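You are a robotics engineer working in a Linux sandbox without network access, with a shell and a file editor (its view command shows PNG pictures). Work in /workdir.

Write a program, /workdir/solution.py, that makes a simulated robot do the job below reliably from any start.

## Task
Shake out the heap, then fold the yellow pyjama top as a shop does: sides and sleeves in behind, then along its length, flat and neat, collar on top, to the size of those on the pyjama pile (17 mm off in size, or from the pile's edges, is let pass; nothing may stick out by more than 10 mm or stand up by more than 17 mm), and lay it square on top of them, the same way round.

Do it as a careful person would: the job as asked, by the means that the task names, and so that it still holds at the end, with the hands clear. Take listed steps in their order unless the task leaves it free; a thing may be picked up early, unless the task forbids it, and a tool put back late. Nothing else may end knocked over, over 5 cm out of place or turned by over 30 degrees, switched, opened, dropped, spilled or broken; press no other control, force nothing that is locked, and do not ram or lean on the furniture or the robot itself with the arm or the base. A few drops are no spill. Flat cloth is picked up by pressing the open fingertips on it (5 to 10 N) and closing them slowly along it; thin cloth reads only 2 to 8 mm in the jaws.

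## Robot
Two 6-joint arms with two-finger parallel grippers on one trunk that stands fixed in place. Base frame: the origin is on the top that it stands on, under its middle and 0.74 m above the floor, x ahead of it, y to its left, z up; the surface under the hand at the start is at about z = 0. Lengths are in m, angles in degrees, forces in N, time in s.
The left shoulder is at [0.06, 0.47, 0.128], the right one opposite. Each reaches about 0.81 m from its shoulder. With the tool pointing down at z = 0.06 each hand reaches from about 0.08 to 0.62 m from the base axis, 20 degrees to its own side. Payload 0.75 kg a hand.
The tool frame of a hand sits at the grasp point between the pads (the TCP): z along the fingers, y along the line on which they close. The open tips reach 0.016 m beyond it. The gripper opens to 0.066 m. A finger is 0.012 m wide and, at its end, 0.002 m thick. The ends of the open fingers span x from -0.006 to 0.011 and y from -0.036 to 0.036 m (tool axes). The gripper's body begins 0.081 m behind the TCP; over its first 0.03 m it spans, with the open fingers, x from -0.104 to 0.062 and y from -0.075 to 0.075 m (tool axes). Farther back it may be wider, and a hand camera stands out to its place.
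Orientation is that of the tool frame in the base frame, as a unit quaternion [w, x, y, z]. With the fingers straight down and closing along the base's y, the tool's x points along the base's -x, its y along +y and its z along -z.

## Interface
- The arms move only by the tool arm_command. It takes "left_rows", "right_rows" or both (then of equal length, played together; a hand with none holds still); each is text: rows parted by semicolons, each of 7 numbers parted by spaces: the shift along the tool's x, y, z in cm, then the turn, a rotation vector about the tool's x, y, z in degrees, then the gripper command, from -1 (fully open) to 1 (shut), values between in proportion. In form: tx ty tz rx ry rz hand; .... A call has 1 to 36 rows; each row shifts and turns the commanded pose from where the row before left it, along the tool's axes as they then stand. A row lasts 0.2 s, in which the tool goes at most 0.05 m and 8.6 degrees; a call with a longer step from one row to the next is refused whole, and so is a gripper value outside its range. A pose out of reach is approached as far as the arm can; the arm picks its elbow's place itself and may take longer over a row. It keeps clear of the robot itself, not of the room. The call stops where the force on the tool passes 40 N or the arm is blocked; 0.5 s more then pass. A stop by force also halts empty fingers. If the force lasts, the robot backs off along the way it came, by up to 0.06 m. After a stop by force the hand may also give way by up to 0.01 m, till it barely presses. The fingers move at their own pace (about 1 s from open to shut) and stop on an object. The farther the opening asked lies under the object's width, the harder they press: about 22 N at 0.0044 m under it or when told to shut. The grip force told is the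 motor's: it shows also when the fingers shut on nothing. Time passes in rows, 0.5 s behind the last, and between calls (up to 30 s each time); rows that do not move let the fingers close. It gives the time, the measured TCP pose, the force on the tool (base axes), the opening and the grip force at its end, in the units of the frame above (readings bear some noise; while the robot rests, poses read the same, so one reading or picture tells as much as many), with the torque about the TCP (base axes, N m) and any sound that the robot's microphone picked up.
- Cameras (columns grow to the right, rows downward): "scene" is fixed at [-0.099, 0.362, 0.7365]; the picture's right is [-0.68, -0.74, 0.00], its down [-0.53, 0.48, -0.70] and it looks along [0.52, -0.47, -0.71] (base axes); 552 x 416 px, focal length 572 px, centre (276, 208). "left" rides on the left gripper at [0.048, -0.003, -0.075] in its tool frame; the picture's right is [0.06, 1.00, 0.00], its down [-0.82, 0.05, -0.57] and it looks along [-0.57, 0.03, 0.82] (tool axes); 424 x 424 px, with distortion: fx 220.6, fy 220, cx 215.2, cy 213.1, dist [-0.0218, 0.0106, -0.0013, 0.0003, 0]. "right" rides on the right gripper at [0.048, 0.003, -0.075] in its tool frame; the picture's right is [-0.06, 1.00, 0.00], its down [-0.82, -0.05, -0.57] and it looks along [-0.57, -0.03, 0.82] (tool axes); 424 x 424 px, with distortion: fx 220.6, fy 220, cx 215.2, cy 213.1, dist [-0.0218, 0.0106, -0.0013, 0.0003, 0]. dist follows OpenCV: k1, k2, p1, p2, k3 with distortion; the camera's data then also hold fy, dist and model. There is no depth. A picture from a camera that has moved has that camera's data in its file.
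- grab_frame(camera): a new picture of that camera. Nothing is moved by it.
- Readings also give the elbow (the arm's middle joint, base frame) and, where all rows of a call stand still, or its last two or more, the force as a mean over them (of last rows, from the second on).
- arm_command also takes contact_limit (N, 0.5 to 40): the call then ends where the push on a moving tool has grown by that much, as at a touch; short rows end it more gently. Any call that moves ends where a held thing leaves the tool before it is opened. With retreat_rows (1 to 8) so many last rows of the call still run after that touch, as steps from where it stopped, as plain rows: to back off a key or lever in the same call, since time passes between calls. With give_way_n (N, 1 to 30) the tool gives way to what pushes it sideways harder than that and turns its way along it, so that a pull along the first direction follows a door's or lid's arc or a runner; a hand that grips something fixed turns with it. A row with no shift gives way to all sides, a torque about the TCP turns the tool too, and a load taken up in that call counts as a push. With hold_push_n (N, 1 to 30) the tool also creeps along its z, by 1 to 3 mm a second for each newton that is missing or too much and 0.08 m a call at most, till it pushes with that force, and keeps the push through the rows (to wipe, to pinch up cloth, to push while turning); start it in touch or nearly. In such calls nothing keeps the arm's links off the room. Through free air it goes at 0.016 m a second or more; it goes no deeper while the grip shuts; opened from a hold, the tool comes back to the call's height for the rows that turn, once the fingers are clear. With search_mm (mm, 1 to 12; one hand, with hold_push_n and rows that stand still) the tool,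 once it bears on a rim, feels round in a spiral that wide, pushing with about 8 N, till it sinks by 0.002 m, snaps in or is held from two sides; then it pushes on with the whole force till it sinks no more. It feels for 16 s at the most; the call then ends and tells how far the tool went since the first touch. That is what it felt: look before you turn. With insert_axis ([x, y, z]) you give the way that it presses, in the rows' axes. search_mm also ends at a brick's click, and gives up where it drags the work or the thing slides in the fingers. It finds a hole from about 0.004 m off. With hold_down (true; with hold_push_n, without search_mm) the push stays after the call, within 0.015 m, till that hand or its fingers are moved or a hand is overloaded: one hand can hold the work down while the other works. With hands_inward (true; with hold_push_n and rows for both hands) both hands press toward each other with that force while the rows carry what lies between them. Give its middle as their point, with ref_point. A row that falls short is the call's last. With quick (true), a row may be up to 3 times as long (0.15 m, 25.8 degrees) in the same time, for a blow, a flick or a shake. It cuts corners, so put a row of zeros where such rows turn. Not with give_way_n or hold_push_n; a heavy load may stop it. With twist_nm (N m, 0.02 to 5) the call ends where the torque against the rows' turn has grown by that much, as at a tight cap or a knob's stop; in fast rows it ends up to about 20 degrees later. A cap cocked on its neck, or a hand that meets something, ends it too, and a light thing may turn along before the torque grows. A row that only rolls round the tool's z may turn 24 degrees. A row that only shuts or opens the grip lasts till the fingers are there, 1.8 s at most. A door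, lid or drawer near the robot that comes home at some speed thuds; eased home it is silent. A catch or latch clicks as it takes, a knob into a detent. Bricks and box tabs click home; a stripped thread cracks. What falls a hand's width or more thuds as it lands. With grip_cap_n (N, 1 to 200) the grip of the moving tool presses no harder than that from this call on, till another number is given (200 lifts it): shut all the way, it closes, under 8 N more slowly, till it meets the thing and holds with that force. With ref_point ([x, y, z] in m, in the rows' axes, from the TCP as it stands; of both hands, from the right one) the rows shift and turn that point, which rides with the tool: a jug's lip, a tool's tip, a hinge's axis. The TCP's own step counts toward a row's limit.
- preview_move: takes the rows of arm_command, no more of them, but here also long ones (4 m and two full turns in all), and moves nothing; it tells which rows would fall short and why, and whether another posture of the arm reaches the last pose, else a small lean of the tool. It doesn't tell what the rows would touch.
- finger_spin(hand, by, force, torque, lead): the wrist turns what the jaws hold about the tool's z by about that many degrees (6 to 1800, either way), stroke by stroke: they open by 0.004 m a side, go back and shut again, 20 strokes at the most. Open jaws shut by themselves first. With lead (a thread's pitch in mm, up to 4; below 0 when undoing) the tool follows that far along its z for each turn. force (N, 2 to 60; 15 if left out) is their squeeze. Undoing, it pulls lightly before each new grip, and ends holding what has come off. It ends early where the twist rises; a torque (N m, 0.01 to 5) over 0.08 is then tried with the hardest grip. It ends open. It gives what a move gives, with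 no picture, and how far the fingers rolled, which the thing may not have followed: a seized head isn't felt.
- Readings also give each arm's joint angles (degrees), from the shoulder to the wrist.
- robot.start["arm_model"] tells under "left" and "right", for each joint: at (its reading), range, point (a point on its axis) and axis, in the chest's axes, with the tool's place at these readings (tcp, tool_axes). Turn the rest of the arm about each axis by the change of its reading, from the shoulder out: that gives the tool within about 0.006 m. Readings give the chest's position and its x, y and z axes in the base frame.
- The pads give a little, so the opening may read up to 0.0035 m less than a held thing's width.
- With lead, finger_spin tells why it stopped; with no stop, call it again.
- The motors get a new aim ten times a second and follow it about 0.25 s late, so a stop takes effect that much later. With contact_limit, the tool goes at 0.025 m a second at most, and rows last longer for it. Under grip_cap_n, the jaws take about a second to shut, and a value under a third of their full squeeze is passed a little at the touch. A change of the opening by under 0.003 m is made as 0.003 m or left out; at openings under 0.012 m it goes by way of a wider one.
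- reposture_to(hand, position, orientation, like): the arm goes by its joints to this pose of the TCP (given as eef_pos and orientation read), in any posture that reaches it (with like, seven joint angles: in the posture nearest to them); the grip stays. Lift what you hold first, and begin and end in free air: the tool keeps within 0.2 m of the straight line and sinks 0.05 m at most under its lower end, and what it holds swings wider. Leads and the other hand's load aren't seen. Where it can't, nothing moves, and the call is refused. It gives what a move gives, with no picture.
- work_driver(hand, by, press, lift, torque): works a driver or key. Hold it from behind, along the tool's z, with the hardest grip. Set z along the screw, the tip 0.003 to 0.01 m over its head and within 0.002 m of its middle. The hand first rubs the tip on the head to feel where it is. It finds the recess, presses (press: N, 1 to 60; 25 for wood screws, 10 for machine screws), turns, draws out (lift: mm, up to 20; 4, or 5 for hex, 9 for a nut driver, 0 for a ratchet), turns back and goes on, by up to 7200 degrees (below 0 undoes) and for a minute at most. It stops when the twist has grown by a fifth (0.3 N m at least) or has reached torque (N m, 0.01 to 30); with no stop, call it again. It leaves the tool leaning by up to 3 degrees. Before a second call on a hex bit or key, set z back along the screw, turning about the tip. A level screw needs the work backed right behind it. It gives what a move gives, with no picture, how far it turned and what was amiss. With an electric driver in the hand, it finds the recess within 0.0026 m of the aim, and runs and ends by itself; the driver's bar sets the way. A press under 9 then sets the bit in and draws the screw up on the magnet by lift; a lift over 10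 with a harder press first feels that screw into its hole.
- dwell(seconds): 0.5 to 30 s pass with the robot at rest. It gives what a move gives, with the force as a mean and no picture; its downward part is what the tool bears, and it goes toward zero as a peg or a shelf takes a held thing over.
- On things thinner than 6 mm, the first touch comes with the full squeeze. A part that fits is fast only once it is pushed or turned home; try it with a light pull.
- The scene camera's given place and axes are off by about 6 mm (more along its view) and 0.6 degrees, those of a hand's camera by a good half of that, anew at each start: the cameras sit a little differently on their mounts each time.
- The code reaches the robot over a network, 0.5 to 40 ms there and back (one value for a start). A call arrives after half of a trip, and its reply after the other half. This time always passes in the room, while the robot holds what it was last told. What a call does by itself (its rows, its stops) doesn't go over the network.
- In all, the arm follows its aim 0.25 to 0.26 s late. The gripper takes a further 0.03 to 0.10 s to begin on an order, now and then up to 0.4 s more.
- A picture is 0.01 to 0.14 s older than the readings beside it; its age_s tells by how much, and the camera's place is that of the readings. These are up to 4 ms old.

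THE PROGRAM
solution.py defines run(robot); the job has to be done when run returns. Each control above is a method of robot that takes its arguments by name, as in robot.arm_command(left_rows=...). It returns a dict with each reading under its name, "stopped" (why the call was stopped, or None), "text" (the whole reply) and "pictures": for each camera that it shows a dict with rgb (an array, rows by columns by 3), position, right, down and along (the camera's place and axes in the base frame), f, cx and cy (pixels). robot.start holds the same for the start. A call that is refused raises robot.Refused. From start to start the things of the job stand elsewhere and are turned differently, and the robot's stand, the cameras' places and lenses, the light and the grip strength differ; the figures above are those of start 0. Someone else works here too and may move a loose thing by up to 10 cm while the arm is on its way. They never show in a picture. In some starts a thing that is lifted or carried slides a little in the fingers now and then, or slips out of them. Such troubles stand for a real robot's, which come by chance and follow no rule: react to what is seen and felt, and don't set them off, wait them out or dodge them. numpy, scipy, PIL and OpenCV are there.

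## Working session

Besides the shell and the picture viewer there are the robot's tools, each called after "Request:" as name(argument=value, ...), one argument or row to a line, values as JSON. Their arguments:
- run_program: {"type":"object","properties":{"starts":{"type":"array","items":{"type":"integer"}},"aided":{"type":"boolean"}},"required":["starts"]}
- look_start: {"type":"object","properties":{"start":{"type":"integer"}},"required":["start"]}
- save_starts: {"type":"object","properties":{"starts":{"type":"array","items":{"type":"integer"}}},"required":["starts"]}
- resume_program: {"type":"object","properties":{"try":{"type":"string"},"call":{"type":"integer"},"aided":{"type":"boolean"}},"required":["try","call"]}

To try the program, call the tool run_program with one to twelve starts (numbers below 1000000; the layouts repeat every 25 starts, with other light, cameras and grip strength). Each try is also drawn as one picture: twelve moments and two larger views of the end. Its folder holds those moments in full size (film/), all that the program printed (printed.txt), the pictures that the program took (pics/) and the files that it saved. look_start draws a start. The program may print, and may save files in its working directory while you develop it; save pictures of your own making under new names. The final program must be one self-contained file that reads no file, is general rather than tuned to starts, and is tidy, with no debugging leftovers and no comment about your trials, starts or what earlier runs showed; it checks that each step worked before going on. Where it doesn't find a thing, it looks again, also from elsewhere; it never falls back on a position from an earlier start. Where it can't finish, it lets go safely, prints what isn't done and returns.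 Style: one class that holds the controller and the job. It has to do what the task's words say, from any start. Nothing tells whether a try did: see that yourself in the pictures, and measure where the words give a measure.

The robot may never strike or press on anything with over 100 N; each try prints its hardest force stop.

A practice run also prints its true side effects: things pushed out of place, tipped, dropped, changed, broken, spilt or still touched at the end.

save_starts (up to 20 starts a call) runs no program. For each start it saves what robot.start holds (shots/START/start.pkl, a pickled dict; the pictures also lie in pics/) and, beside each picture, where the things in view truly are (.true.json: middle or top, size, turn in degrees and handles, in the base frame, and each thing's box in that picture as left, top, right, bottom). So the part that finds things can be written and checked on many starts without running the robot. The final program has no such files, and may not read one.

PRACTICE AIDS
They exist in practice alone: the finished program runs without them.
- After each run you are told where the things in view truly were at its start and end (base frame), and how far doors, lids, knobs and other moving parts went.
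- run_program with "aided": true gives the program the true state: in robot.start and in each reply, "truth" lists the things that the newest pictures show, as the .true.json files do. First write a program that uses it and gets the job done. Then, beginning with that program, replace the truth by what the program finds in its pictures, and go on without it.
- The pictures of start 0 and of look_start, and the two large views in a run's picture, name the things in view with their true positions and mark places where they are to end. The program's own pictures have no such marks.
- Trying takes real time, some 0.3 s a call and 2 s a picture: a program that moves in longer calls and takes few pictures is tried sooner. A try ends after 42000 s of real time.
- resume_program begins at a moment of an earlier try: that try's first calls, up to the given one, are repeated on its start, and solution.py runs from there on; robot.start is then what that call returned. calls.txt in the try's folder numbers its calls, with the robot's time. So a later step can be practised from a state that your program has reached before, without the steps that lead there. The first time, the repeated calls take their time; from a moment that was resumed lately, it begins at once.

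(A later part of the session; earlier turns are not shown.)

```bash
cd /workdir/dev; cat job.py
```

```text
class Job:
    """Drives the two arms and their cameras through the job."""

    def __init__(self, robot):
        self.robot, self.reply = robot, robot.start
        self.errors = {camera: np.zeros(12) for camera in HANDS + ("scene",)}
        self.sent = {hand: self.reading(hand) for hand in HANDS}
        self.opening = {hand: FULL_OPENING for hand in HANDS}
        self.pressed = set()  # Hands whose aim has shifted by pressing or by being held back.
        self.cloth = None  # The top as last seen, until it is touched.
        self.free_end = 0.0  # The heading toward the end of the top that the hands did not hold last.
        self.home = self.pile = None  # Where the pile belongs, and where it is.
        self.excess = 0.0  # How much wider than meant this top tends to come out.
        self.undone = "shaking out the heap"

    # ---- Arms. Plans are made in true poses; the arms are told, and read, poses that carry their joints' errors.

    def reading(self, hand):
        return vec(*self.reply[hand + "_eef_pos"]), Rotation.from_quat(np.roll(self.reply[hand + "_orientation"], -1)).as_matrix()

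    def with_errors(self, hand, pose, sign):
        return forward_kinematics(hand, inverse_kinematics(hand, *pose) + sign * np.degrees(self.errors[hand][:6]))[:2]

    def aim(self, hand):
        """The true pose that the hand was last sent to."""
        return self.with_errors(hand, self.sent[hand], 1)

    def tips(self, hand):
        """Where the fingertips truly are."""
        p, R = self.with_errors(hand, self.reading(hand), 1)
        return p + TIP * R[:, 2]

    def here(self, hand):
        """The fingertips' place and the axes that the hand was last sent to."""
        p, R = self.aim(hand)
        return p + TIP * R[:, 2], R

    def gap(self, hand):
        return self.reply[hand + "_finger_gap"]

    def send(self, paths, **options):
        """Plays a list of true poses with openings per hand; returns why it was stopped, if it was."""
        reach = 3 if options.get("quick") else 1
        rows, ends = {hand: [] for hand in paths}, {hand: [] for hand in paths}
        last = {hand: self.sent[hand] for hand in paths}
        for steps in zip(*paths.values()):
            goals = {hand: self.with_errors(hand, step[:2], -1) for hand, step in zip(paths, steps)}
            parts = max(rows_between(last[hand], goals[hand], 0.0495 * reach, 8.5 * reach) for hand in paths)
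            for hand, step in zip(paths, steps):
                for p, R in [between(last[hand], goals[hand], k / parts) for k in range(1, parts + 1)]:
                    q, S = last[hand]
                    numbers = (*(100 * (p - q) @ S), *np.degrees(rotvec(S.T @ R)), 1 - 2 * step[2] / FULL_OPENING)
                    rows[hand].append(" ".join(f"{number:.4f}" for number in numbers))
                    ends[hand].append(((p, R), step[2]))
                    last[hand] = p, R
        for first in range(0, max(map(len, rows.values())), 36):
            self.reply = self.robot.arm_command(**{hand + "_rows": "; ".join(rows[hand][first:first + 36]) for hand in paths}, **options)
            for hand in paths:
                self.sent[hand], self.opening[hand] = ends[hand][first:first + 36][-1]
                if astray(self.reading(hand)[0], self.sent[hand][0]):
                    self.sent[hand] = self.reading(hand)
                    self.pressed.add(hand)
            if self.reply["stopped"]:
                self.sent.update({hand: self.reading(hand) for hand in paths})
                return self.reply["stopped"]
        return None

    def route(self, legs, start=None):
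        """Poses, row by row, along straight legs; raises where an arm cannot follow or the hands come too near.

        A leg maps hands to (fingertip position, axes, opening), and may hold a "pace" (m a row) and a least number of "rows".
        """
        hands = [hand for hand in HANDS if any(hand in leg for leg in legs)]
        now = {hand: (start or {}).get(hand) or (*self.aim(hand), self.opening[hand]) for hand in HANDS}
        paths = {hand: [] for hand in hands}
        for leg in legs:
            goals = dict(now)
            rolls = {hand: inverse_kinematics(hand, *now[hand][:2])[5] for hand in hands}
            for lean in range(0, 45, 4):
                for hand in set(hands) & set(leg):
                    tips, R, opening = leg[hand]
                    goals[hand] = (*reaching(hand, tips, turn(along(-90 * SIDE[hand] - 90), lean) @ R, rolls[hand]), opening)
                if clearance(goals["left"][:2], goals["right"][:2]) > 0.03:
                    break
            count = max(leg.get("rows", 1), *(rows_between(now[hand], goals[hand], leg.get("pace", 0.047), 8.2 * max(1, leg.get("pace", 0) / 0.05))
                                              for hand in hands))
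            for hand in hands:
                for k in range(1, count + 1):
                    p, R = between(now[hand], goals[hand], k / count)
                    R = leant_into_reach(hand, p, R, 0.2, rolls[hand])
                    rolls[hand] = inverse_kinematics(hand, p, R)[5]
                    paths[hand].append((p, R, goals[hand][2]))
            now = goals
        if not self.apart(paths):
            raise RuntimeError("the hands would meet")
        return paths

    def apart(self, paths):
        count = max(map(len, paths.values()))
        left, right = (paths.get(hand) or [self.aim(hand)] * count for hand in HANDS)
        return all(np.linalg.norm(a[0] - b[0]) > 0.45 or clearance(a[:2], b[:2]) > 0.015 for a, b in zip(left, right))

    def move(self, *legs, **options):
        return self.send(self.route(legs), **options)

    def swing(self, goals, parted=False):
        """Takes empty hands through free air, by their joints, to (TCP, axes, opening)."""
        ends = {hand: (inverse_kinematics(hand, *self.aim(hand)), inverse_kinematics(hand, *goal[:2])) for hand, goal in goals.items()}

        def poses(hand, count):
            return [forward_kinematics(hand, off_the_wall(hand, q))[:2] for q in np.linspace(*ends[hand], count + 1)]

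        count = max(1, *(math.ceil(1.05 * sum(rows_between(a, b, 0.00495, 0.85) for a, b in zip(way, way[1:])) / 10)
                         for way in (poses(hand, 4) for hand in goals)))
        paths = {hand: [(*pose, goals[hand][2]) for pose in poses(hand, count)[1:]] for hand in goals}
        if len(paths) == 2 and not self.apart(paths):
            first = next((hand for hand in HANDS if self.apart({hand: paths[hand]})), None)
            if first:
                self.swing({first: goals[first]})
                return self.swing({OTHER[first]: goals[OTHER[first]]})
            if parted:
                raise RuntimeError("the hands would meet")
            away = 0.07 * unit(self.here("left")[0] - self.here("right")[0])
            self.move({hand: (self.here(hand)[0] + SIDE[hand] * away + 0.05 * UP, self.here(hand)[1], self.opening[hand]) for hand in HANDS})
            return self.swing(goals, parted=True)
        if self.send(paths):
            raise RuntimeError("a hand was held up on its way")
        for hand in goals:
            if hand in self.pressed or np.linalg.norm(self.reading(hand)[0] - self.sent[hand][0]) > 0.02:
                self.settle(hand)

    # ---- Cameras.

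    def take(self, camera):
        picture = dict(self.robot.grab_frame(camera=camera)["pictures"][camera], camera=camera)
        picture["position"], picture["axes"] = vec(*picture["position"]), camera_axes(picture)
        if camera in HANDS:
            picture["joints"] = vec(*self.reply[camera + "_joint angles"])[[0, 1, 3, 4, 5, 6]] * JOINT_SIGN[camera]
        return picture

    def placed(self, picture):
        picture["place"], picture["view"] = corrected_camera(picture, self.errors[picture["camera"]])
        picture["layers"] = colour_layers(picture)
        return picture

    def view_from(self, views):
        """Pictures from poses (TCP, axes) of one hand or both."""
        self.swing({hand: (*pose, FULL_OPENING) for hand, pose in views.items()})
        return [self.take(hand) for hand in views]

    def park(self, *hands):
        self.swing({hand: (*view_pose(hand, vec(0.33, 0.33 * SIDE[hand], 0.34), vec(0.33, 0.0, 0.0)), FULL_OPENING) for hand in hands})

    def settle(self, hand):
        """Restates the hand's aim outright, as pressing shifts it by an amount that is not told."""
        p, R = self.sent[hand]
        orientation = np.roll(Rotation.from_matrix(R).as_quat(), 1).tolist()
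        with contextlib.suppress(self.robot.Refused):
            self.reply = self.robot.reposture_to(hand=hand, position=p.tolist(), orientation=orientation,
                                                 like=list(self.reply[hand + "_joint angles"]))
            self.pressed.discard(hand)

    def take_bearings(self):
        """Looks at the table from many sides, and finds the errors of the joints from what the pictures have in common."""
        pictures = []
        for rounds in range(3):
            for hand in HANDS:
                self.park(*HANDS)
                for pose in bearing_views(hand, rounds):
                    pictures += self.view_from({hand: pose})
                pictures.append(self.take("scene"))
            self.errors, support = calibrate(pictures)
            if min(support[hand] for hand in HANDS) > 500:
                return [self.placed(picture) for picture in pictures if picture["camera"] in HANDS]
        raise RuntimeError("the cameras show too little to take their bearings from")

    def survey(self, centre, radius=0.25, level=0.0):
        """Pictures of the table round a centre, by both hands."""
        pictures, height = [], min(0.38, level + 0.05 + 1.3 * radius)
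        for ahead, across in ((-1, -0.3), (0, 0.3), (1, 0.0)):
            pictures += self.view_from({
                hand: view_pose(hand, vec(centre[0] - 0.03 + 0.4 * ahead * radius, centre[1] + (0.09 + 0.32 * radius) * SIDE[hand], height),
                                vec(centre[0] + 0.55 * ahead * radius, centre[1] - across * radius * SIDE[hand], level))
                for hand in HANDS})
        return [self.placed(picture) for picture in pictures]

    def look_down(self, centre, level):
        """Pictures by the right hand from all round a place that is too far for the left."""
        pictures = []
        for ahead, across in ((-0.1, 0.0), (0.0, 0.09), (-0.02, -0.1), (0.05, 0.0)):
            target = vec(centre[0], centre[1], level)
            pictures += self.view_from({"right": view_pose("right", target + (ahead, across, 0.25), target)})
        return [self.placed(picture) for picture in pictures]

    def look(self, centre, radius, height, level=0.0):
        """The top as it lies now, outlined at a height; where it is not all in view, looks from elsewhere too."""
        pictures = self.survey(centre, radius, level)
        for elsewhere in ((0.35, 0.05), (0.35, -0.2), (0.35, 0.25), None):
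            self.cloth = cloth_in(pictures, height)
            if self.cloth["whole"]:
                return self.cloth
            if elsewhere:
                pictures += self.survey(elsewhere)
        raise RuntimeError("the yellow top is not to be seen")

    # ---- Taking hold of cloth, carrying it and letting it go.

    def pinch(self, grasps, style=EDGE_PINCH, goals=None, level=0.0, doubt=0.0):
        """Presses the open fingertips on the cloth and closes them along it, deeper in after a miss.

        A grasp is (point of the edge, direction into the cloth), on a surface at `level` or up to `doubt` higher.
        Returns how far from the edge each hand holds.
        """
        grasps = {hand: (edge + (level + doubt) * UP, inward) for hand, (edge, inward) in grasps.items()}
        axes, poses = pinch_axes(grasps, style.depth * style.sweep, style.tilt, goals), {}
        for hand, (edge, inward) in grasps.items():
            closing = axes[hand][:, 1] * np.sign(axes[hand][:, 1] @ inward)
            inward, sweep = unit(closing * (1, 1, 0)), style.opening / 2 * closing * (1, 1, -1)
            poses[hand] = edge + style.depth * inward - sweep + 0.005 * UP, inward, style.sweep * sweep
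        self.swing({hand: (*reaching(hand, poses[hand][0] + 0.12 * UP, R), style.opening) for hand, R in axes.items()})
        cloth, self.cloth = self.cloth, None
        if cloth and not doubt and bared(cloth, [self.placed(self.take(hand)) for hand in grasps]) > 0.002:
            raise RuntimeError("the top has been moved")
        self.move({hand: (poses[hand][0] + 0.025 * UP, R, style.opening) for hand, R in axes.items()})
        if any(astray(self.tips(hand), poses[hand][0] + 0.025 * UP) for hand in axes):
            raise RuntimeError("a hand does not get to the cloth")
        depths = {}
        for hand, R in axes.items():
            centre, inward, sweep = poses[hand]
            for deeper, aside in ((0, 0), (0.004, 0.004), (0.008, -0.004), (0.013, 0), (0.03, 0)):
                tips = centre + deeper * inward + aside * np.cross(UP, inward)
                self.move({hand: (tips + 0.016 * UP, R, style.opening)}, {"rows": 2, hand: (tips, R, style.opening)})
                self.press_and_close(hand, sweep, doubt)
                if 0.0015 <= self.gap(hand) < 0.02:
                    depths[hand] = style.depth + deeper
                    break
                place, opening = self.here(hand)[0], self.gap(hand) + 0.02
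                self.move({hand: (place, R, opening)}, {hand: (place + 0.02 * UP, R, opening)})
            else:
                raise RuntimeError("the fingers get no hold on the cloth")
        return depths

    def press_and_close(self, hand, shift, doubt):
        (p, R), opening = self.aim(hand), self.opening[hand]
        count = max(6, round(opening / 0.0075))
        path = [(p, R, opening)] * (5 + round(doubt / 0.004))
        path += [(p + min(k, count) / count * shift, R, opening * max(0, 1 - (k - 1) / count)) for k in range(1, count + 3)]
        self.pressed.add(hand)
        if self.send({hand: path}, hold_push_n=PRESS, insert_axis=(-R[2]).round(4).tolist()):
            self.send({hand: [(*self.aim(hand), 0.0)]})
        else:
            p, R = self.sent[hand]
            self.sent[hand] = vec(p[0], p[1], self.reading(hand)[0][2] - 0.005), R

    def holds(self, hand):
        return self.opening[hand] < 0.01 and self.gap(hand) > 0.0006

    def carry(self, *legs, **options):
        paths = self.route(legs)
        if self.send(paths, **options) or not all(map(self.holds, paths)):
            raise RuntimeError("the cloth has slipped or caught")

    def shifted(self, shift, hands=HANDS):
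        """A leg that moves shut hands alike."""
        return {"rows": 2, **{hand: (self.here(hand)[0] + shift, self.here(hand)[1], 0.0) for hand in hands}}

    def let_go(self, aways, opening=0.035, rise=0.04):
        """Opens the fingers and draws them away and up."""
        now = {hand: self.here(hand) for hand in aways}
< truncated lines 270-519 >
...     """Takes the top up and lays it down in the most telling way that the hands can set about; returns how it was laid.

        A way that has been repeated often, or has lately missed, yields to the next.
        """
        patch = self.cloth["patch"]
        free_end = top["heading"] if top else -90.0 if laid == "shaken" and repeats % 3 == 0 else self.free_end
        ways = [("shaken", self.shake_open, patch, heading) for heading in (free_end, free_end - 90.0)] + [("fetched", self.fetch, patch)]
        if top and (laid != "along" or repeats < 4):
            left_side = 1 if laid == "across" or top["face_up"] else -1
            facing = wrapped(top["heading"] + 90 - 90 * left_side)
            if -115 < wrapped(facing + 180) < 60:
                ways.insert(0, ("across", self.lay_across, top, -left_side))
            if abs(facing) < 115:
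                ways.insert(0, ("along", self.lay_by_hem, top, left_side, abs(top["heading"]) < 135))
        for way in ways[min(max(0, misses - 1), len(ways) - 1):]:
            try:
                way[1](*way[2:])
                return way[0]
            except RuntimeError:
                if self.cloth is None or way is ways[-1]:
                    raise

    def lay_flat(self):
        """Lays the top by its hem, one way and the other, until it lies flat, front down, with its collar toward the robot."""
        laid, repeats, misses = None, 0, 0
        for _ in range(ROUNDS):
            try:
                top = self.see_top(laid)
                if top and laid == "along" and top["curled"]:
                    for side in top["curled"]:
                        self.smooth_sleeve(top, side)
                    top = self.see_top(laid)
                if top and laid == "along" and ready_to_fold(top):
                    return top
                before, laid = laid, self.lay_anew(top, laid, repeats, misses)
                repeats, misses = 1 + repeats * (laid == before), 0
            except RuntimeError as trouble:
                print(f"While {self.undone}, {trouble}.")
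                laid, misses = None, misses + 1
                self.put_down()
        raise RuntimeError("the top does not come to lie flat")

    # ---- Folding.

    def fold_point(self, top, side, start, goal, rise, level):
        """Pinches the edge at (length, aside) on one side, and lays that point of the edge at the goal."""
        hand, inward = hand_for(top, side), -side * along(top["heading"] + 90)
        self.park(*HANDS)
        depth = self.pinch({hand: (spot(top, start[0], side * start[1]), inward)})[hand]
        place, R = self.here(hand)
        self.carry(*({"pace": 0.035, hand: (p, R, 0.0)} for p in arch(place, spot(top, goal[0], side * (goal[1] + depth), level), rise)))
        self.let_go({hand: 0.02 * inward}, 0.028)

    def see_sides(self, top):
        return seen_from(top, outline(self.look(spot(top, 0.21, 0), 0.22, 0.004)["patch"]))

    def fold_sides(self, top):
        """Folds the sides in over the back, first at the hem and then by the sleeves.

        What wrinkles take from the body's width comes out again later, so the folds are laid closer by that much.
        """
        width, slack = self.home["width"] - self.excess, np.clip(BODY_WIDTH - top["width"], -0.003, 0.015)
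        for side in (1, -1):
            goal = 0.025, width - HEM_ALLOWANCE - (top["width"] + slack) / 2
            self.persist(lambda: self.see_sides(top),
                         lambda local: self.fold_point(top, side, (0.025, breadth(local, side, 0.025)), goal, 0.068, 0.012))
        for side, level in ((1, 0.016), (-1, 0.022)):
            self.persist(lambda: self.see_sides(top),
                         lambda local: self.fold_point(top, side, *sleeve_fold(local, side, width - SIDE_ALLOWANCE - slack), 0.11, level))

    def see_strip(self, top):
        """The top with its sides folded in, and from close by the middle and the width of its hem."""
        strip = square_end(self.look(spot(top, 0.21, 0), 0.2, 0.009)["patch"], self.home["width"], 0.3, top["heading"])
        if not strip or strip["length"] < FLAT_LENGTH - 0.01 or not straight(strip, self.home["width"] - HEM_ALLOWANCE, 0.08):
            raise RuntimeError("the sides have not come to lie straight")
        close = footprint(self.survey(spot(strip, 0.05, 0), 0.12), 0.009)
        return dict(strip, hem=cross_section(seen_from(strip, outline(close)), 0.03))

    def fold_length(self, strip):
        """Lays the hem over toward the shoulders, midway between the sides there."""
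        lower_half = strip["length"] - self.home["length"] - EXTRA_LENGTH
        (middle, width), there = strip["hem"], cross_section(strip["local"], 2 * lower_half - 0.03)[0]
        half = width / 2 - HEM_INSET
        depths = self.take_end(dict(strip, middle=spot(strip, 0.0, middle)), -1, half, spot(strip, 0.38, 0))[2]
        held = {hand: seen_from(strip, self.tips(hand))[1] - middle - 0.003 * SIDE[hand] for hand in HANDS}
        arches = {hand: arch(self.here(hand)[0], spot(strip, 2 * lower_half - depths[hand] - 0.002, there + held[hand] - 0.002, 0.022), 0.135)
                  for hand in HANDS}
        self.carry(*({"pace": 0.04, **{hand: (p, self.here(hand)[1], 0.0) for hand, p in zip(arches, places)}} for places in zip(*arches.values())))
        self.let_go({hand: 0.01 * along(strip["heading"]) for hand in HANDS}, 0.03)

    def see_pack(self, strip):
        """The folded top by its fold, and how far from that its hem lies."""
        patch = self.look(spot(strip, 0.32, 0), 0.11, 0.014)["patch"]
        pack = square_end(patch, self.home["width"], 0.17, strip["heading"])
        if not pack or abs(pack["length"] - self.home["length"] - EXTRA_LENGTH + 0.008) > 0.02 or not straight(pack, self.home["width"], 0.06):
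            raise RuntimeError("the top has not come to the pile's size")
        return dict(pack, hem=strip["length"] - pack["length"] - FOLD_ALLOWANCE, hem_width=strip["hem"][1], outline=outline(patch))

    # ---- Laying it on the pile.

    def lay_on_pile(self, pack):
        """Lifts the folded top by all the layers of its open end, which turns its front up, and lays it on the pile from the fold on."""
        pile, length = self.pile, pack["hem"] - 0.028
        middle, width = cross_section(pack["local"], length + 0.01)
        inner = min(pack["hem_width"], width - 0.012) / 2 - 0.024
        skew = np.clip(math.degrees(math.asin(min(1.0, (width / 2 + 0.007 - inner) / 0.059))), 38, 54)
        inward = {hand: along(pack["heading"] + 180 - SIDE[hand] * skew) for hand in HANDS}
        grasps = {hand: (spot(pack, length, middle - SIDE[hand] * inner) - CORNER_PINCH.depth * inward[hand], inward[hand]) for hand in HANDS}
        self.pinch(grasps, CORNER_PINCH, {hand: (spot(pile, 0.05, 0.075 * SIDE[hand]), pile["heading"] - heading_of(grasps[hand][1]))
                                          for hand in HANDS})
        held = {hand: seen_from(pack, self.tips(hand)) - (0, middle) for hand in HANDS}
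        axes = {hand: turn(UP, -heading_of(grasps[hand][1])) @ upright(self.here(hand)[1]) for hand in HANDS}
        hang = np.mean([held[hand][0] for hand in HANDS])

        def leg(frame, ahead, high, twist=0.0, **more):
            return {"pace": 0.03, **more, **{hand: (spot(frame, ahead + held[hand][0] - hang, TAUT * SIDE[hand] - held[hand][1], high),
                                                    turn(UP, frame["heading"] + SIDE[hand] * twist) @ axes[hand], 0.0) for hand in HANDS}}

        lift = {"middle": spot(pack, hang, middle), "heading": pack["heading"] + 180}
        self.carry(self.shifted(0.04 * UP + 0.005 * along(lift["heading"])), leg(lift, 0.25 * hang, 0.65 * hang + 0.02, -skew / 2),
                   leg(lift, 0.7 * hang, hang + PILE_TOP + 0.04))
        fold = pack["length"] - SHORTENING - 1.5 * pile["length"]
        landing, last, skew = fold - LANDING, fold + hang, UNTWIST * skew
        over = leg(pile, landing - 0.005, PILE_TOP + hang + 0.03)
        self.carry(over, dict(over, rows=3))
        self.carry(leg(pile, landing + 0.005, PILE_TOP + hang - 0.005),
                   *(leg(pile, landing + share * (last - landing), PILE_TOP + LAY_LEVEL + high * hang, share * skew)
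                     for share, high in ((0.55, 0.58), (0.92, 0.12), (1, 0))),
                   leg(pile, last, PILE_TOP + LAY_LEVEL, skew, rows=2))
        self.let_go({hand: BRUSH * along(pile["heading"] + SIDE[hand] * skew) for hand in HANDS}, 0.032, 0.008)

    def look_over_edges(self, pile):
        """Pictures from right above each edge of the pile, which show truly what overhangs it at whatever height."""
        self.park("left")
        corners = vec(-1, 1, 1, 1, 1, -1, -1, -1).reshape(4, 2) * (pile["length"] / 2, pile["width"] / 2)
        cells, pictures = seen_from(pile, plan_points(0.0)) / np.abs(corners[0]), []
        for a, b in zip(corners, np.roll(corners, 1, axis=0)):
            edge = np.linspace(spot(pile, *a, PILE_TOP + 0.015), spot(pile, *b, PILE_TOP + 0.015), 9)
            points = np.vstack([edge + 0.02 * along(heading) for heading in (0, 90, 180, 270)])
            picture, = self.view_from({"right": overhead_pose("right", edge.mean(0) + 0.25 * UP, points)})
            picture["trust"] = 1 + 30 * (cells @ np.sign((a + b).round(6)) >= np.abs(cells).max(2)).astype(np.uint8)
            pictures.append(self.placed(picture))
        return pictures

    def see_stack(self):
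        """The outline of the top on the pile, as seen from the pile's middle; notes where the pile shows that it has shifted."""
        pictures = self.look_over_edges(self.pile)
        bare = largest_patch(plan(pictures, PILE_TOP - 0.002)[0][..., 1] > 0.5)
        if bare.any():
            shift = np.maximum(0.0, overhangs(self.pile, seen_from(self.pile, outline(bare))) - 0.003) @ (1, -1)
            self.pile = dict(self.pile, middle=spot(self.pile, *shift))
        self.cloth = cloth_in(pictures, PILE_TOP + 0.016)
        if area(self.cloth["white"]) < MOON_AREA / 2:
            raise RuntimeError("the top's front does not show")
        return seen_from(self.pile, outline(self.cloth["patch"]))

    def draw_out(self, local):
        """Draws the upper half by the shoulders toward the pile's end, which rolls the fold in by less, until both ends lie alike."""
        pile, ahead = self.pile, along(self.pile["heading"])
        tips, (collar, fold) = collar_tips(local), overhangs(pile, local)[0]
        short = fold - collar + 0.002
        if -0.014 < short < 0.009:
            return
        way = (math.copysign(DRAW_SLACK, short) + short / DRAW_GAIN) * ahead
        self.park("right")
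        self.pinch({hand: (spot(pile, *tips[hand]), -ahead) for hand in HANDS}, TOP_LAYER_PINCH, level=PILE_TOP + 0.006)
        arches = {hand: arch(self.tips(hand), vec(*(self.tips(hand) + way)[:2], PILE_TOP + 0.016), DRAW_RISE) for hand in HANDS}
        self.carry(*({hand: (p, self.here(hand)[1], 0.0) for hand, p in zip(arches, places)} for places in zip(*arches.values())))
        self.let_go({hand: 0.022 * ahead for hand in HANDS}, 0.03, 0.012)

    def pat(self):
        """Pats the top flat with the open fingertips."""
        self.park("right")
        for length, asides in PATS:
            spots = {hand: spot(self.pile, length, aside, PILE_TOP) for hand, aside in zip(HANDS, asides)}
            axes = pinch_axes({hand: (place, along(self.pile["heading"])) for hand, place in spots.items()})
            self.swing({hand: (*reaching(hand, place + 0.1 * UP, axes[hand]), 0.055) for hand, place in spots.items()})
            self.move(*({"rows": 3, **{hand: (place + high * UP, axes[hand], 0.055) for hand, place in spots.items()}}
                        for high in (0.045, 0.013, 0.013, 0.1)))

    def true_up(self):
        """Draws and pats the top on the pile until it lies square with it and is of its size."""
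        for _ in range(3):
            self.persist(self.see_stack, self.draw_out)
            self.pat()
            local = self.see_stack()
            fault, (longer, wider) = fault_of(self.pile, local), overhangs(self.pile, local).sum(1)
            print(f"Against the pile, the top's length is {1000 * longer:+.0f} mm and its width {1000 * wider:+.0f} mm.")
            if not fault:
                return
            if wider > MOST + 0.004:
                break
        self.excess += np.clip((wider - (LEAST + MOST) / 2) / 2, -0.005, 0.01)
        raise RuntimeError(fault)

    # ---- The job.

    def fold_and_stack(self):
        self.undone = "laying the top flat"
        top = self.lay_flat()
        self.undone = "folding the top"
        self.fold_sides(top)
        strip = self.persist(lambda: self.see_strip(top), self.fold_length)
        pack = self.see_pack(strip)
        self.undone = "laying the top on the pile"
        expected, self.pile = self.pile, self.find_pile(self.pile)
        if not near(self.pile, expected):
            self.home = self.pile
        self.bring_pile(slid(self.pile, way_into_reach(self.pile, pack["outline"][::5])), self.find_pile)
        self.persist(lambda: self.see_pack(strip), self.lay_on_pile)
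        self.true_up()

    def start_over(self):
        """Brings the top back to the open table and the pile to its place: the pile first, if the top lies on it."""
        self.undone = "shaking the top out anew"
        self.put_down()
        if all(self.level_at(point, 0.06) for point in outline(self.see_tangle())[::10]):
            with contextlib.suppress(RuntimeError):
                self.bring_pile(self.home, self.find_stack)
            self.free_end = self.pile["heading"]
        self.persist(self.see_tangle, self.fetch)
        self.pile = self.find_pile(self.pile)
        self.bring_pile(self.home, self.find_pile)

    def work(self):
        pictures = self.take_bearings()
        self.home = self.pile = self.find_pile(pile_in(pictures))
        self.persist(lambda: self.see_heap(pictures), self.spread_heap)
        for attempt in range(ATTEMPTS):
            try:
                if attempt:
                    self.start_over()
                self.fold_and_stack()
                break
            except RuntimeError as trouble:
                if attempt == ATTEMPTS - 1 or self.reply["time_s"] > PATIENCE:
                    raise
                print(f"While {self.undone}, {trouble}: starting over.")
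        self.undone = "sliding the pile back to its place"
        self.bring_pile(self.home, self.find_stack)
        self.park(*HANDS)

    def give_up(self):
        """Lets go of the top, puts the pile back and takes the hands clear, each as far as it can be done."""
        for step in (self.put_down, lambda: self.pile and self.bring_pile(self.home, lambda expected: expected), lambda: self.park(*HANDS)):
            with contextlib.suppress(RuntimeError, self.robot.Refused):
                step()
```

```bash
cd /workdir/dev; sed -n 268,522p job.py
```

```text
        """Opens the fingers and draws them away and up."""
        now = {hand: self.here(hand) for hand in aways}
        self.move({hand: (p, R, opening) for hand, (p, R) in now.items()},
                  {"rows": 2, "pace": 0.02, **{hand: (p + aways[hand] + rise * UP, R, opening) for hand, (p, R) in now.items()}},
                  {hand: (p + aways[hand] + 0.12 * UP, R, opening) for hand, (p, R) in now.items()})

    def put_down(self):
        """Lowers whatever the hands still hold, trailing it if it hangs, and takes them up, open."""
        holding = [hand for hand in HANDS if self.holds(hand)]
        for hand in HANDS:
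            if hand not in holding and (self.opening[hand] < 0.01 or self.here(hand)[0][2] < 0.1):
                with contextlib.suppress(RuntimeError):
                    self.let_go({hand: 0.03 * SIDE[hand] * along(90)})
                    self.park(hand)
        if holding:
            middle = np.mean([self.here(hand)[0] for hand in holding], 0)
            if middle[2] > 0.2:
                middle[:2], shift = (0.5 if middle[0] < 0.35 else 0.2, 0.07), -middle
            else:
                shift = -middle
            middle[2] = min(middle[2], 0.025 + self.level_at(middle))
            with contextlib.suppress(RuntimeError):
                self.move(self.shifted(middle + shift, holding))
            self.send({hand: [(*self.aim(hand), 0.035)] for hand in holding})
            self.let_go({hand: 0.0 for hand in holding})

    def persist(self, look, act):
        """Looks, and acts on what is seen; after a miss or a slip lets go and does both again."""
        for last in (False, False, True):
            seen = look()
            try:
                act(seen)
                return seen
            except RuntimeError as trouble:
                if last:
                    raise
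                print(f"While {self.undone}, {trouble}.")
                self.put_down()

    def pair(self, centre, span, axes, facing=0.0, **more):
        """A leg that takes the shut hands to either side of a point, turned together to face a heading."""
        return {**more, **{hand: (vec(*centre) + SIDE[hand] * span / 2 * along(facing + 90), turn(UP, facing) @ axes[hand], 0.0)
                           for hand in HANDS}}

    def take_end(self, end, left_side, half, goal, facing_there=0.0):
        """Pinches a square end with both hands, the left one on the given side of it, so that they can take it to a goal.

        Returns the hands' axes as for facing straight ahead, the heading they face, and how deep they hold.
        """
        facing = wrapped(end["heading"] + 90 - 90 * left_side)
        depths = self.pinch({hand: (spot(end, 0.0, left_side * SIDE[hand] * half), along(end["heading"])) for hand in HANDS},
                            goals={hand: (vec(*goal[:2], 0) + SIDE[hand] * half * along(facing_there + 90), facing_there - facing)
                                   for hand in HANDS})
        return {hand: turn(UP, -facing) @ self.here(hand)[1] for hand in HANDS}, facing, depths

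    def hang(self, centre, span, axes, facing):
        """Lifts the cloth until it hangs free, and turns it to face straight ahead."""
        turning = ((1, 0.0, 0.14), (0.7, 0.03, 0.26), (0.35, 0.05, 0.36)) if abs(facing) > 45 else ()
        self.carry(self.shifted(0.05 * UP), *(self.pair((0.34, y, z), span, axes, share * facing) for share, y, z in turning),
                   self.pair(centre, span, axes))

    def shake(self, centre, span, axes):
        self.carry(*(self.pair(centre + ahead * along(0), span, axes, pace=0.15) for ahead in (0.06, -0.06, 0.06, -0.06, 0.0)), quick=True)

    # ---- The pile. Only the right arm reaches it where it belongs, so it is slid to the middle for the laying on, and back.

    def level_at(self, point, margin=0.02):
        """The height of what lies under a point or within a margin of it: the pile or the table."""
        over = self.pile and np.all(np.abs(seen_from(self.pile, point)) < vec(self.pile["length"], self.pile["width"]) / 2 + margin)
        return PILE_TOP if over else 0.0

    def find_pile(self, expected):
        """Looks at the pile from close by; where it is not as expected, searches within the right arm's reach."""
        places = [vec(x, y, 0) for y in (-0.38, -0.12) for x in (0.25, 0.45)]
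        for place in ([expected["middle"]] if expected else []) + places:
            for _ in range(2):
                pile = pile_in(self.look_down(place, PILE_TOP))
                if pile is None:
                    break
                if pile["fit"] > 0.75 and np.linalg.norm(pile["middle"] - place) < 0.06:
                    return pile
                place = pile["middle"]
        raise RuntimeError("the pile is not to be seen")

    def find_stack(self, expected):
        """The pile's pose, going by the yellow top that lies on it."""
        for place in (expected["middle"], (expected["middle"] + self.home["middle"]) / 2, vec(0.35, -0.2, 0)):
            patch = cloth_in(self.look_down(place, PILE_TOP), PILE_TOP + 0.014)["patch"]
            end = area(patch) > 0.03 and square_end(patch, expected["width"], 0.15, expected["heading"])
            if end:
                return dict(expected, middle=spot(end, end["length"] / 2, 0), heading=end["heading"])
        raise RuntimeError("the top is not to be seen on the pile")

    def slide(self, goal):
        """Slides the pile along an arc toward a goal pose, with two open fingertips against its side."""
        way, planned = possible_way(self.pile, goal)
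        for hand, poses in planned:
            self.park(*HANDS)
            (start, first), back = poses[0], unit(poses[-2][0] - poses[-1][0])
            self.swing({hand: (*reaching(hand, start + 0.14 * UP, first), FULL_OPENING)})
            stopped = (self.move({hand: (start + 0.02 * UP, first, FULL_OPENING)}, {"rows": 2, hand: (start, first, FULL_OPENING)})
                       or self.move(*({"pace": 0.014, hand: (p, R, FULL_OPENING)} for p, R in poses[1:])))
            place, R = self.here(hand)
            self.move({hand: (place + 0.025 * back + 0.01 * UP, R, FULL_OPENING)}, {hand: (place + 0.03 * back + 0.14 * UP, R, FULL_OPENING)})
            if stopped:
                break
        self.pile = slid(self.pile, way)

    def bring_pile(self, goal, find):
        """Slides the pile to a goal pose, again where it is seen to have fallen short."""
        for _ in range(3):
            if near(self.pile, goal):
                return
            self.slide(goal)
            self.pile = find(self.pile)
        if not near(self.pile, goal):
            raise RuntimeError("the pile does not slide as it should")

    # ---- Shaking out and laying flat.

    def see_heap(self, earlier):
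        cloth = cloth_in(earlier, 0.02)
        centre = centre_of(self.look(centre_of(cloth["patch"]) if cloth["whole"] else (0.33, 0.0), 0.25, 0.02)["patch"])
        pictures = self.survey(centre, 0.15)
        sharp, rough = footprint(earlier + pictures), footprint(pictures)
        self.cloth = dict(self.cloth, patch=sharp if area(sharp) > 0.7 * area(rough) else rough, height=0.006)
        return self.cloth["patch"]

    def spread_heap(self, patch):
        """Takes the heap by the cuffs that poke out at its far ends, shakes it out and lays it down."""
        ends = dict(zip(HANDS, sorted(far_ends(patch), key=lambda end: -end[1])))
        inward = {hand: tip_of(patch, end) for hand, end in ends.items()}
        self.pinch({hand: (ends[hand] + 0.018 * inward[hand], np.cross(UP, inward[hand])) for hand in HANDS}, CUFF_PINCH)
        axes = {hand: turn_to(inward[hand], 90) @ self.here(hand)[1] for hand in HANDS}
        self.carry(self.shifted(0.06 * UP))
        y, span = 0.04, 0.43
        try:
            self.carry(self.pair((0.33, y, 0.25), 0.30, axes), self.pair((0.38, y, 0.45), span, axes))
            self.shake(vec(0.38, y, 0.45), span, axes)
            self.carry(*(self.pair((x, y, z), span, axes) for x, z in ((0.58, 0.38), (0.55, 0.31), (0.21, 0.02))))
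            self.let_go({hand: 0.03 * SIDE[hand] * along(90) for hand in HANDS})
        except RuntimeError:
            self.put_down()

    def see_tangle(self):
        """The top however it lies, on the table or on the pile."""
        centre = centre_of(self.look((0.36, 0.0), 0.25, 0.008)["patch"])
        level = self.level_at(centre)
        if level:
            self.park("left")
            close = cloth_in(self.look_down(centre, level), level + 0.012)
            self.cloth = close if close["whole"] else self.look(centre, 0.18, level + 0.012, level)
        return self.cloth["patch"]

    def fetch(self, patch):
        """Takes the top, wherever it lies, by one end with one hand, shakes it and trails it over the open table."""
        end = extreme(patch, self.free_end + 25.0)
        inward, hand = tip_of(patch, end, 0.06), "left" if np.linalg.norm(end - SHOULDER["left"]) < 0.74 else "right"
        lowest, highest = (self.level_at(end + 0.03 * inward, margin) for margin in (-0.01, 0.04))
        self.free_end += 100.0
        self.park(*HANDS)
        self.pinch({hand: (end, inward)}, TOP_LAYER_PINCH, level=lowest, doubt=highest - lowest + 0.02)
        self.free_end, (place, R), top = 0.0, self.here(hand), vec(0.44, 0.12 + 0.1 * SIDE[hand], 0.48)
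        self.carry(self.shifted(0.06 * UP, [hand]), {hand: ((place + top) / 2 + 0.08 * UP, R, 0.0)}, {hand: (top, R, 0.0)})
        self.carry(*({"pace": 0.15, hand: (top + ahead * along(0), R, 0.0)} for ahead in (0.06, -0.06, 0.06, -0.06, 0.0)), quick=True)
        self.carry(*({"pace": 0.04, hand: (p, R, 0.0)} for p in (top + (0.1, 0, -0.08), vec(0.2, 0.12, 0.02))))
        self.let_go({hand: -0.025 * along(0)})
        self.check_clear(self.see_tangle())

    def check_clear(self, patch):
        if any(self.level_at(point, 0.01) for point in outline(patch)[::10]):
            raise RuntimeError("the top lies against the pile")

    def shake_open(self, patch, heading):
        """Takes the top by its two corners toward a heading; stretches and shakes it, and lays it so that its other end falls open."""
        self.check_clear(patch)
        ends = min((dict(zip(HANDS, order)) for order in itertools.permutations(corners_toward(patch, heading))),
                   key=lambda ends: max(np.linalg.norm(ends[hand] - SHOULDER[hand]) for hand in HANDS))
        apart = ends["left"] - ends["right"]
        facing, span = wrapped(heading_of(apart) - 90), np.clip(np.linalg.norm(apart) - 0.03, 0.12, 0.42)
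        self.pinch({hand: (end, tip_of(patch, end)) for hand, end in ends.items()}, LOOSE_PINCH,
                   {hand: (vec(0.3, 0.1 + SIDE[hand] * span / 2, 0), -facing) for hand in HANDS}, doubt=0.02)
        axes = {hand: upright(turn(UP, -facing) @ self.here(hand)[1]) for hand in HANDS}
        centre = vec(0.4, 0.08, 0.46)
        self.hang(centre, span, axes, facing)
        self.shake(centre, span, axes)
        if span < BODY_WIDTH - 0.03:
            self.move(self.pair(centre, BODY_WIDTH - 0.02, axes), contact_limit=9)
            span = np.linalg.norm(self.tips("left") - self.tips("right")) - 0.01
            self.shake(centre, span, axes)
        self.carry(*(self.pair((x, 0.09, z), span, axes, pace=0.04) for x, z in ((0.56, 0.42), (0.55, 0.36), (0.2, 0.02))))
        self.let_go({hand: -0.025 * along(0) for hand in HANDS})
        self.free_end = 0.0

    def lay_by_hem(self, top, left_side, hem_far):
        """Hangs the top from its hem, shakes it and lays it along the table, clear of the pile."""
        half, y = top["width"] / 2 - 0.016, np.clip(self.home["outline"][:, 1].max() + 0.296, 0.045, 0.062 if hem_far else 0.1)
        span, (first, last, way) = 2 * half + 0.012, (0.097, 0.535, 1) if hem_far else (0.62, 0.18, -1)
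        axes, facing, _ = self.take_end(top, left_side, half, (min(first, last), y))
        if abs(facing) > 45:
            axes = {hand: upright(axes[hand]) for hand in HANDS}
        centre = vec(0.3 if hem_far else 0.45, y, 0.47)
        self.hang(centre, span, axes, facing)
        self.shake(centre, span, axes)
        self.carry(self.pair((first, y, 0.45), span, axes, rows=7), self.pair((first, y, 0.45), span, axes, rows=3),
                   self.pair((first + way * 0.03, y, 0.4), span, axes, rows=2),
                   self.pair((last - way * 0.03, y, 0.035), span, axes, pace=0.04), self.pair((last, y, 0.008), span, axes, rows=2))
        self.let_go({hand: 0.025 * way * along(0) for hand in HANDS})
        self.free_end = 180.0 if hem_far else 0.0

    def lay_across(self, top, left_side):
        """Puts the hem down a quarter turn round, where each hand can take the corner that the other had."""
        half = top["width"] / 2 - 0.016
        axes, facing, _ = self.take_end(top, left_side, half, (0.34, 0.1), -90.0)
        axes, span = {hand: upright(axes[hand]) for hand in HANDS}, 2 * half + 0.012
        turning = ((0.08, 0.43, -30), (0.13, 0.44, -60), (0.2, 0.42, -90), (0.17, 0.33, -90), (0.2, 0.19, -90), (0.02, 0.03, -90))
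        self.carry(self.shifted(0.05 * UP), self.pair((0.36, 0.05, 0.36), span, axes, facing),
                   *(self.pair((0.34, y, z), span, axes, heading) for y, z, heading in turning),
                   self.pair((0.34, -0.01, 0.01), span, axes, -90, rows=2))
        self.let_go({hand: 0.025 * along(-90) for hand in HANDS})
        self.free_end = 90.0

    def smooth_sleeve(self, top, side):
        """Holds the body down with one hand and strokes a sleeve outward with the other, which turns back a curled cuff."""
        hand = hand_for(top, side)
        holder, level = OTHER[hand], 0.01 * UP
        start, goal, hold = spot(top, 0.345, 0.115 * side), spot(top, 0.305, 0.27 * side), spot(top, 0.345, -0.085 * side)
        spots, openings = {hand: start, holder: hold}, {hand: 0.03, holder: 0.05}
        axes = pinch_axes({hand: (start, np.cross(UP, goal - start)), holder: (hold, along(top["heading"]))})

        def leg(places, **more):
            return {**more, **{each: (place, axes[each], openings[each]) for each, place in places.items()}}

        self.swing({each: (*reaching(each, spots[each] + 0.13 * UP, axes[each]), openings[each]) for each in HANDS})
        self.move(leg({each: spots[each] + 0.03 * UP for each in HANDS}), leg({holder: hold + 0.005 * UP, hand: start + level}, rows=2))
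        self.pressed.update(HANDS)
        self.send({holder: [(*self.aim(holder), openings[holder])] * 4}, hold_push_n=12, hold_down=True,
                  insert_axis=(-axes[holder][2]).round(4).tolist())
        self.move(leg({hand: 0.35 * start + 0.65 * goal + level}, pace=0.02), leg({hand: goal + 0.02 * UP}, pace=0.01))
        self.move(leg({each: self.here(each)[0] + 0.13 * UP for each in HANDS}))

    def see_top(self, laid):
        """The top by its hem, or None if no hem shows. `laid` tells how it was last put down: "along", "across" or otherwise."""
        cloth, depths = self.look((0.36, 0.05), 0.25, 0.002), {"along": 0.22, "across": 0.07}
        top = square_end(cloth["patch"], BODY_WIDTH, depths.get(laid, 0.14), self.free_end if laid in depths else None)
        if not top or top["fit"] < 0.8 or abs(top["width"] - BODY_WIDTH) > 0.035 or laid == "along" and top["length"] < FLAT_LENGTH - 0.03:
            return None
        return dict(top, face_up=area(cloth["white"]) > MOON_AREA / (2.5 if top["length"] > FLAT_LENGTH - 0.03 else 1),
                    curled=[side for side in (1, -1) if (side * top["local"][:, 1]).max() < SLEEVE_REACH])

    def lay_anew(self, top, laid, repeats, misses):
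        """Takes the top up and lays it down in the most telling way that the hands can set about; returns how it was laid.

        A way that has been repeated often, or has lately missed, yields to the next.
        """
```

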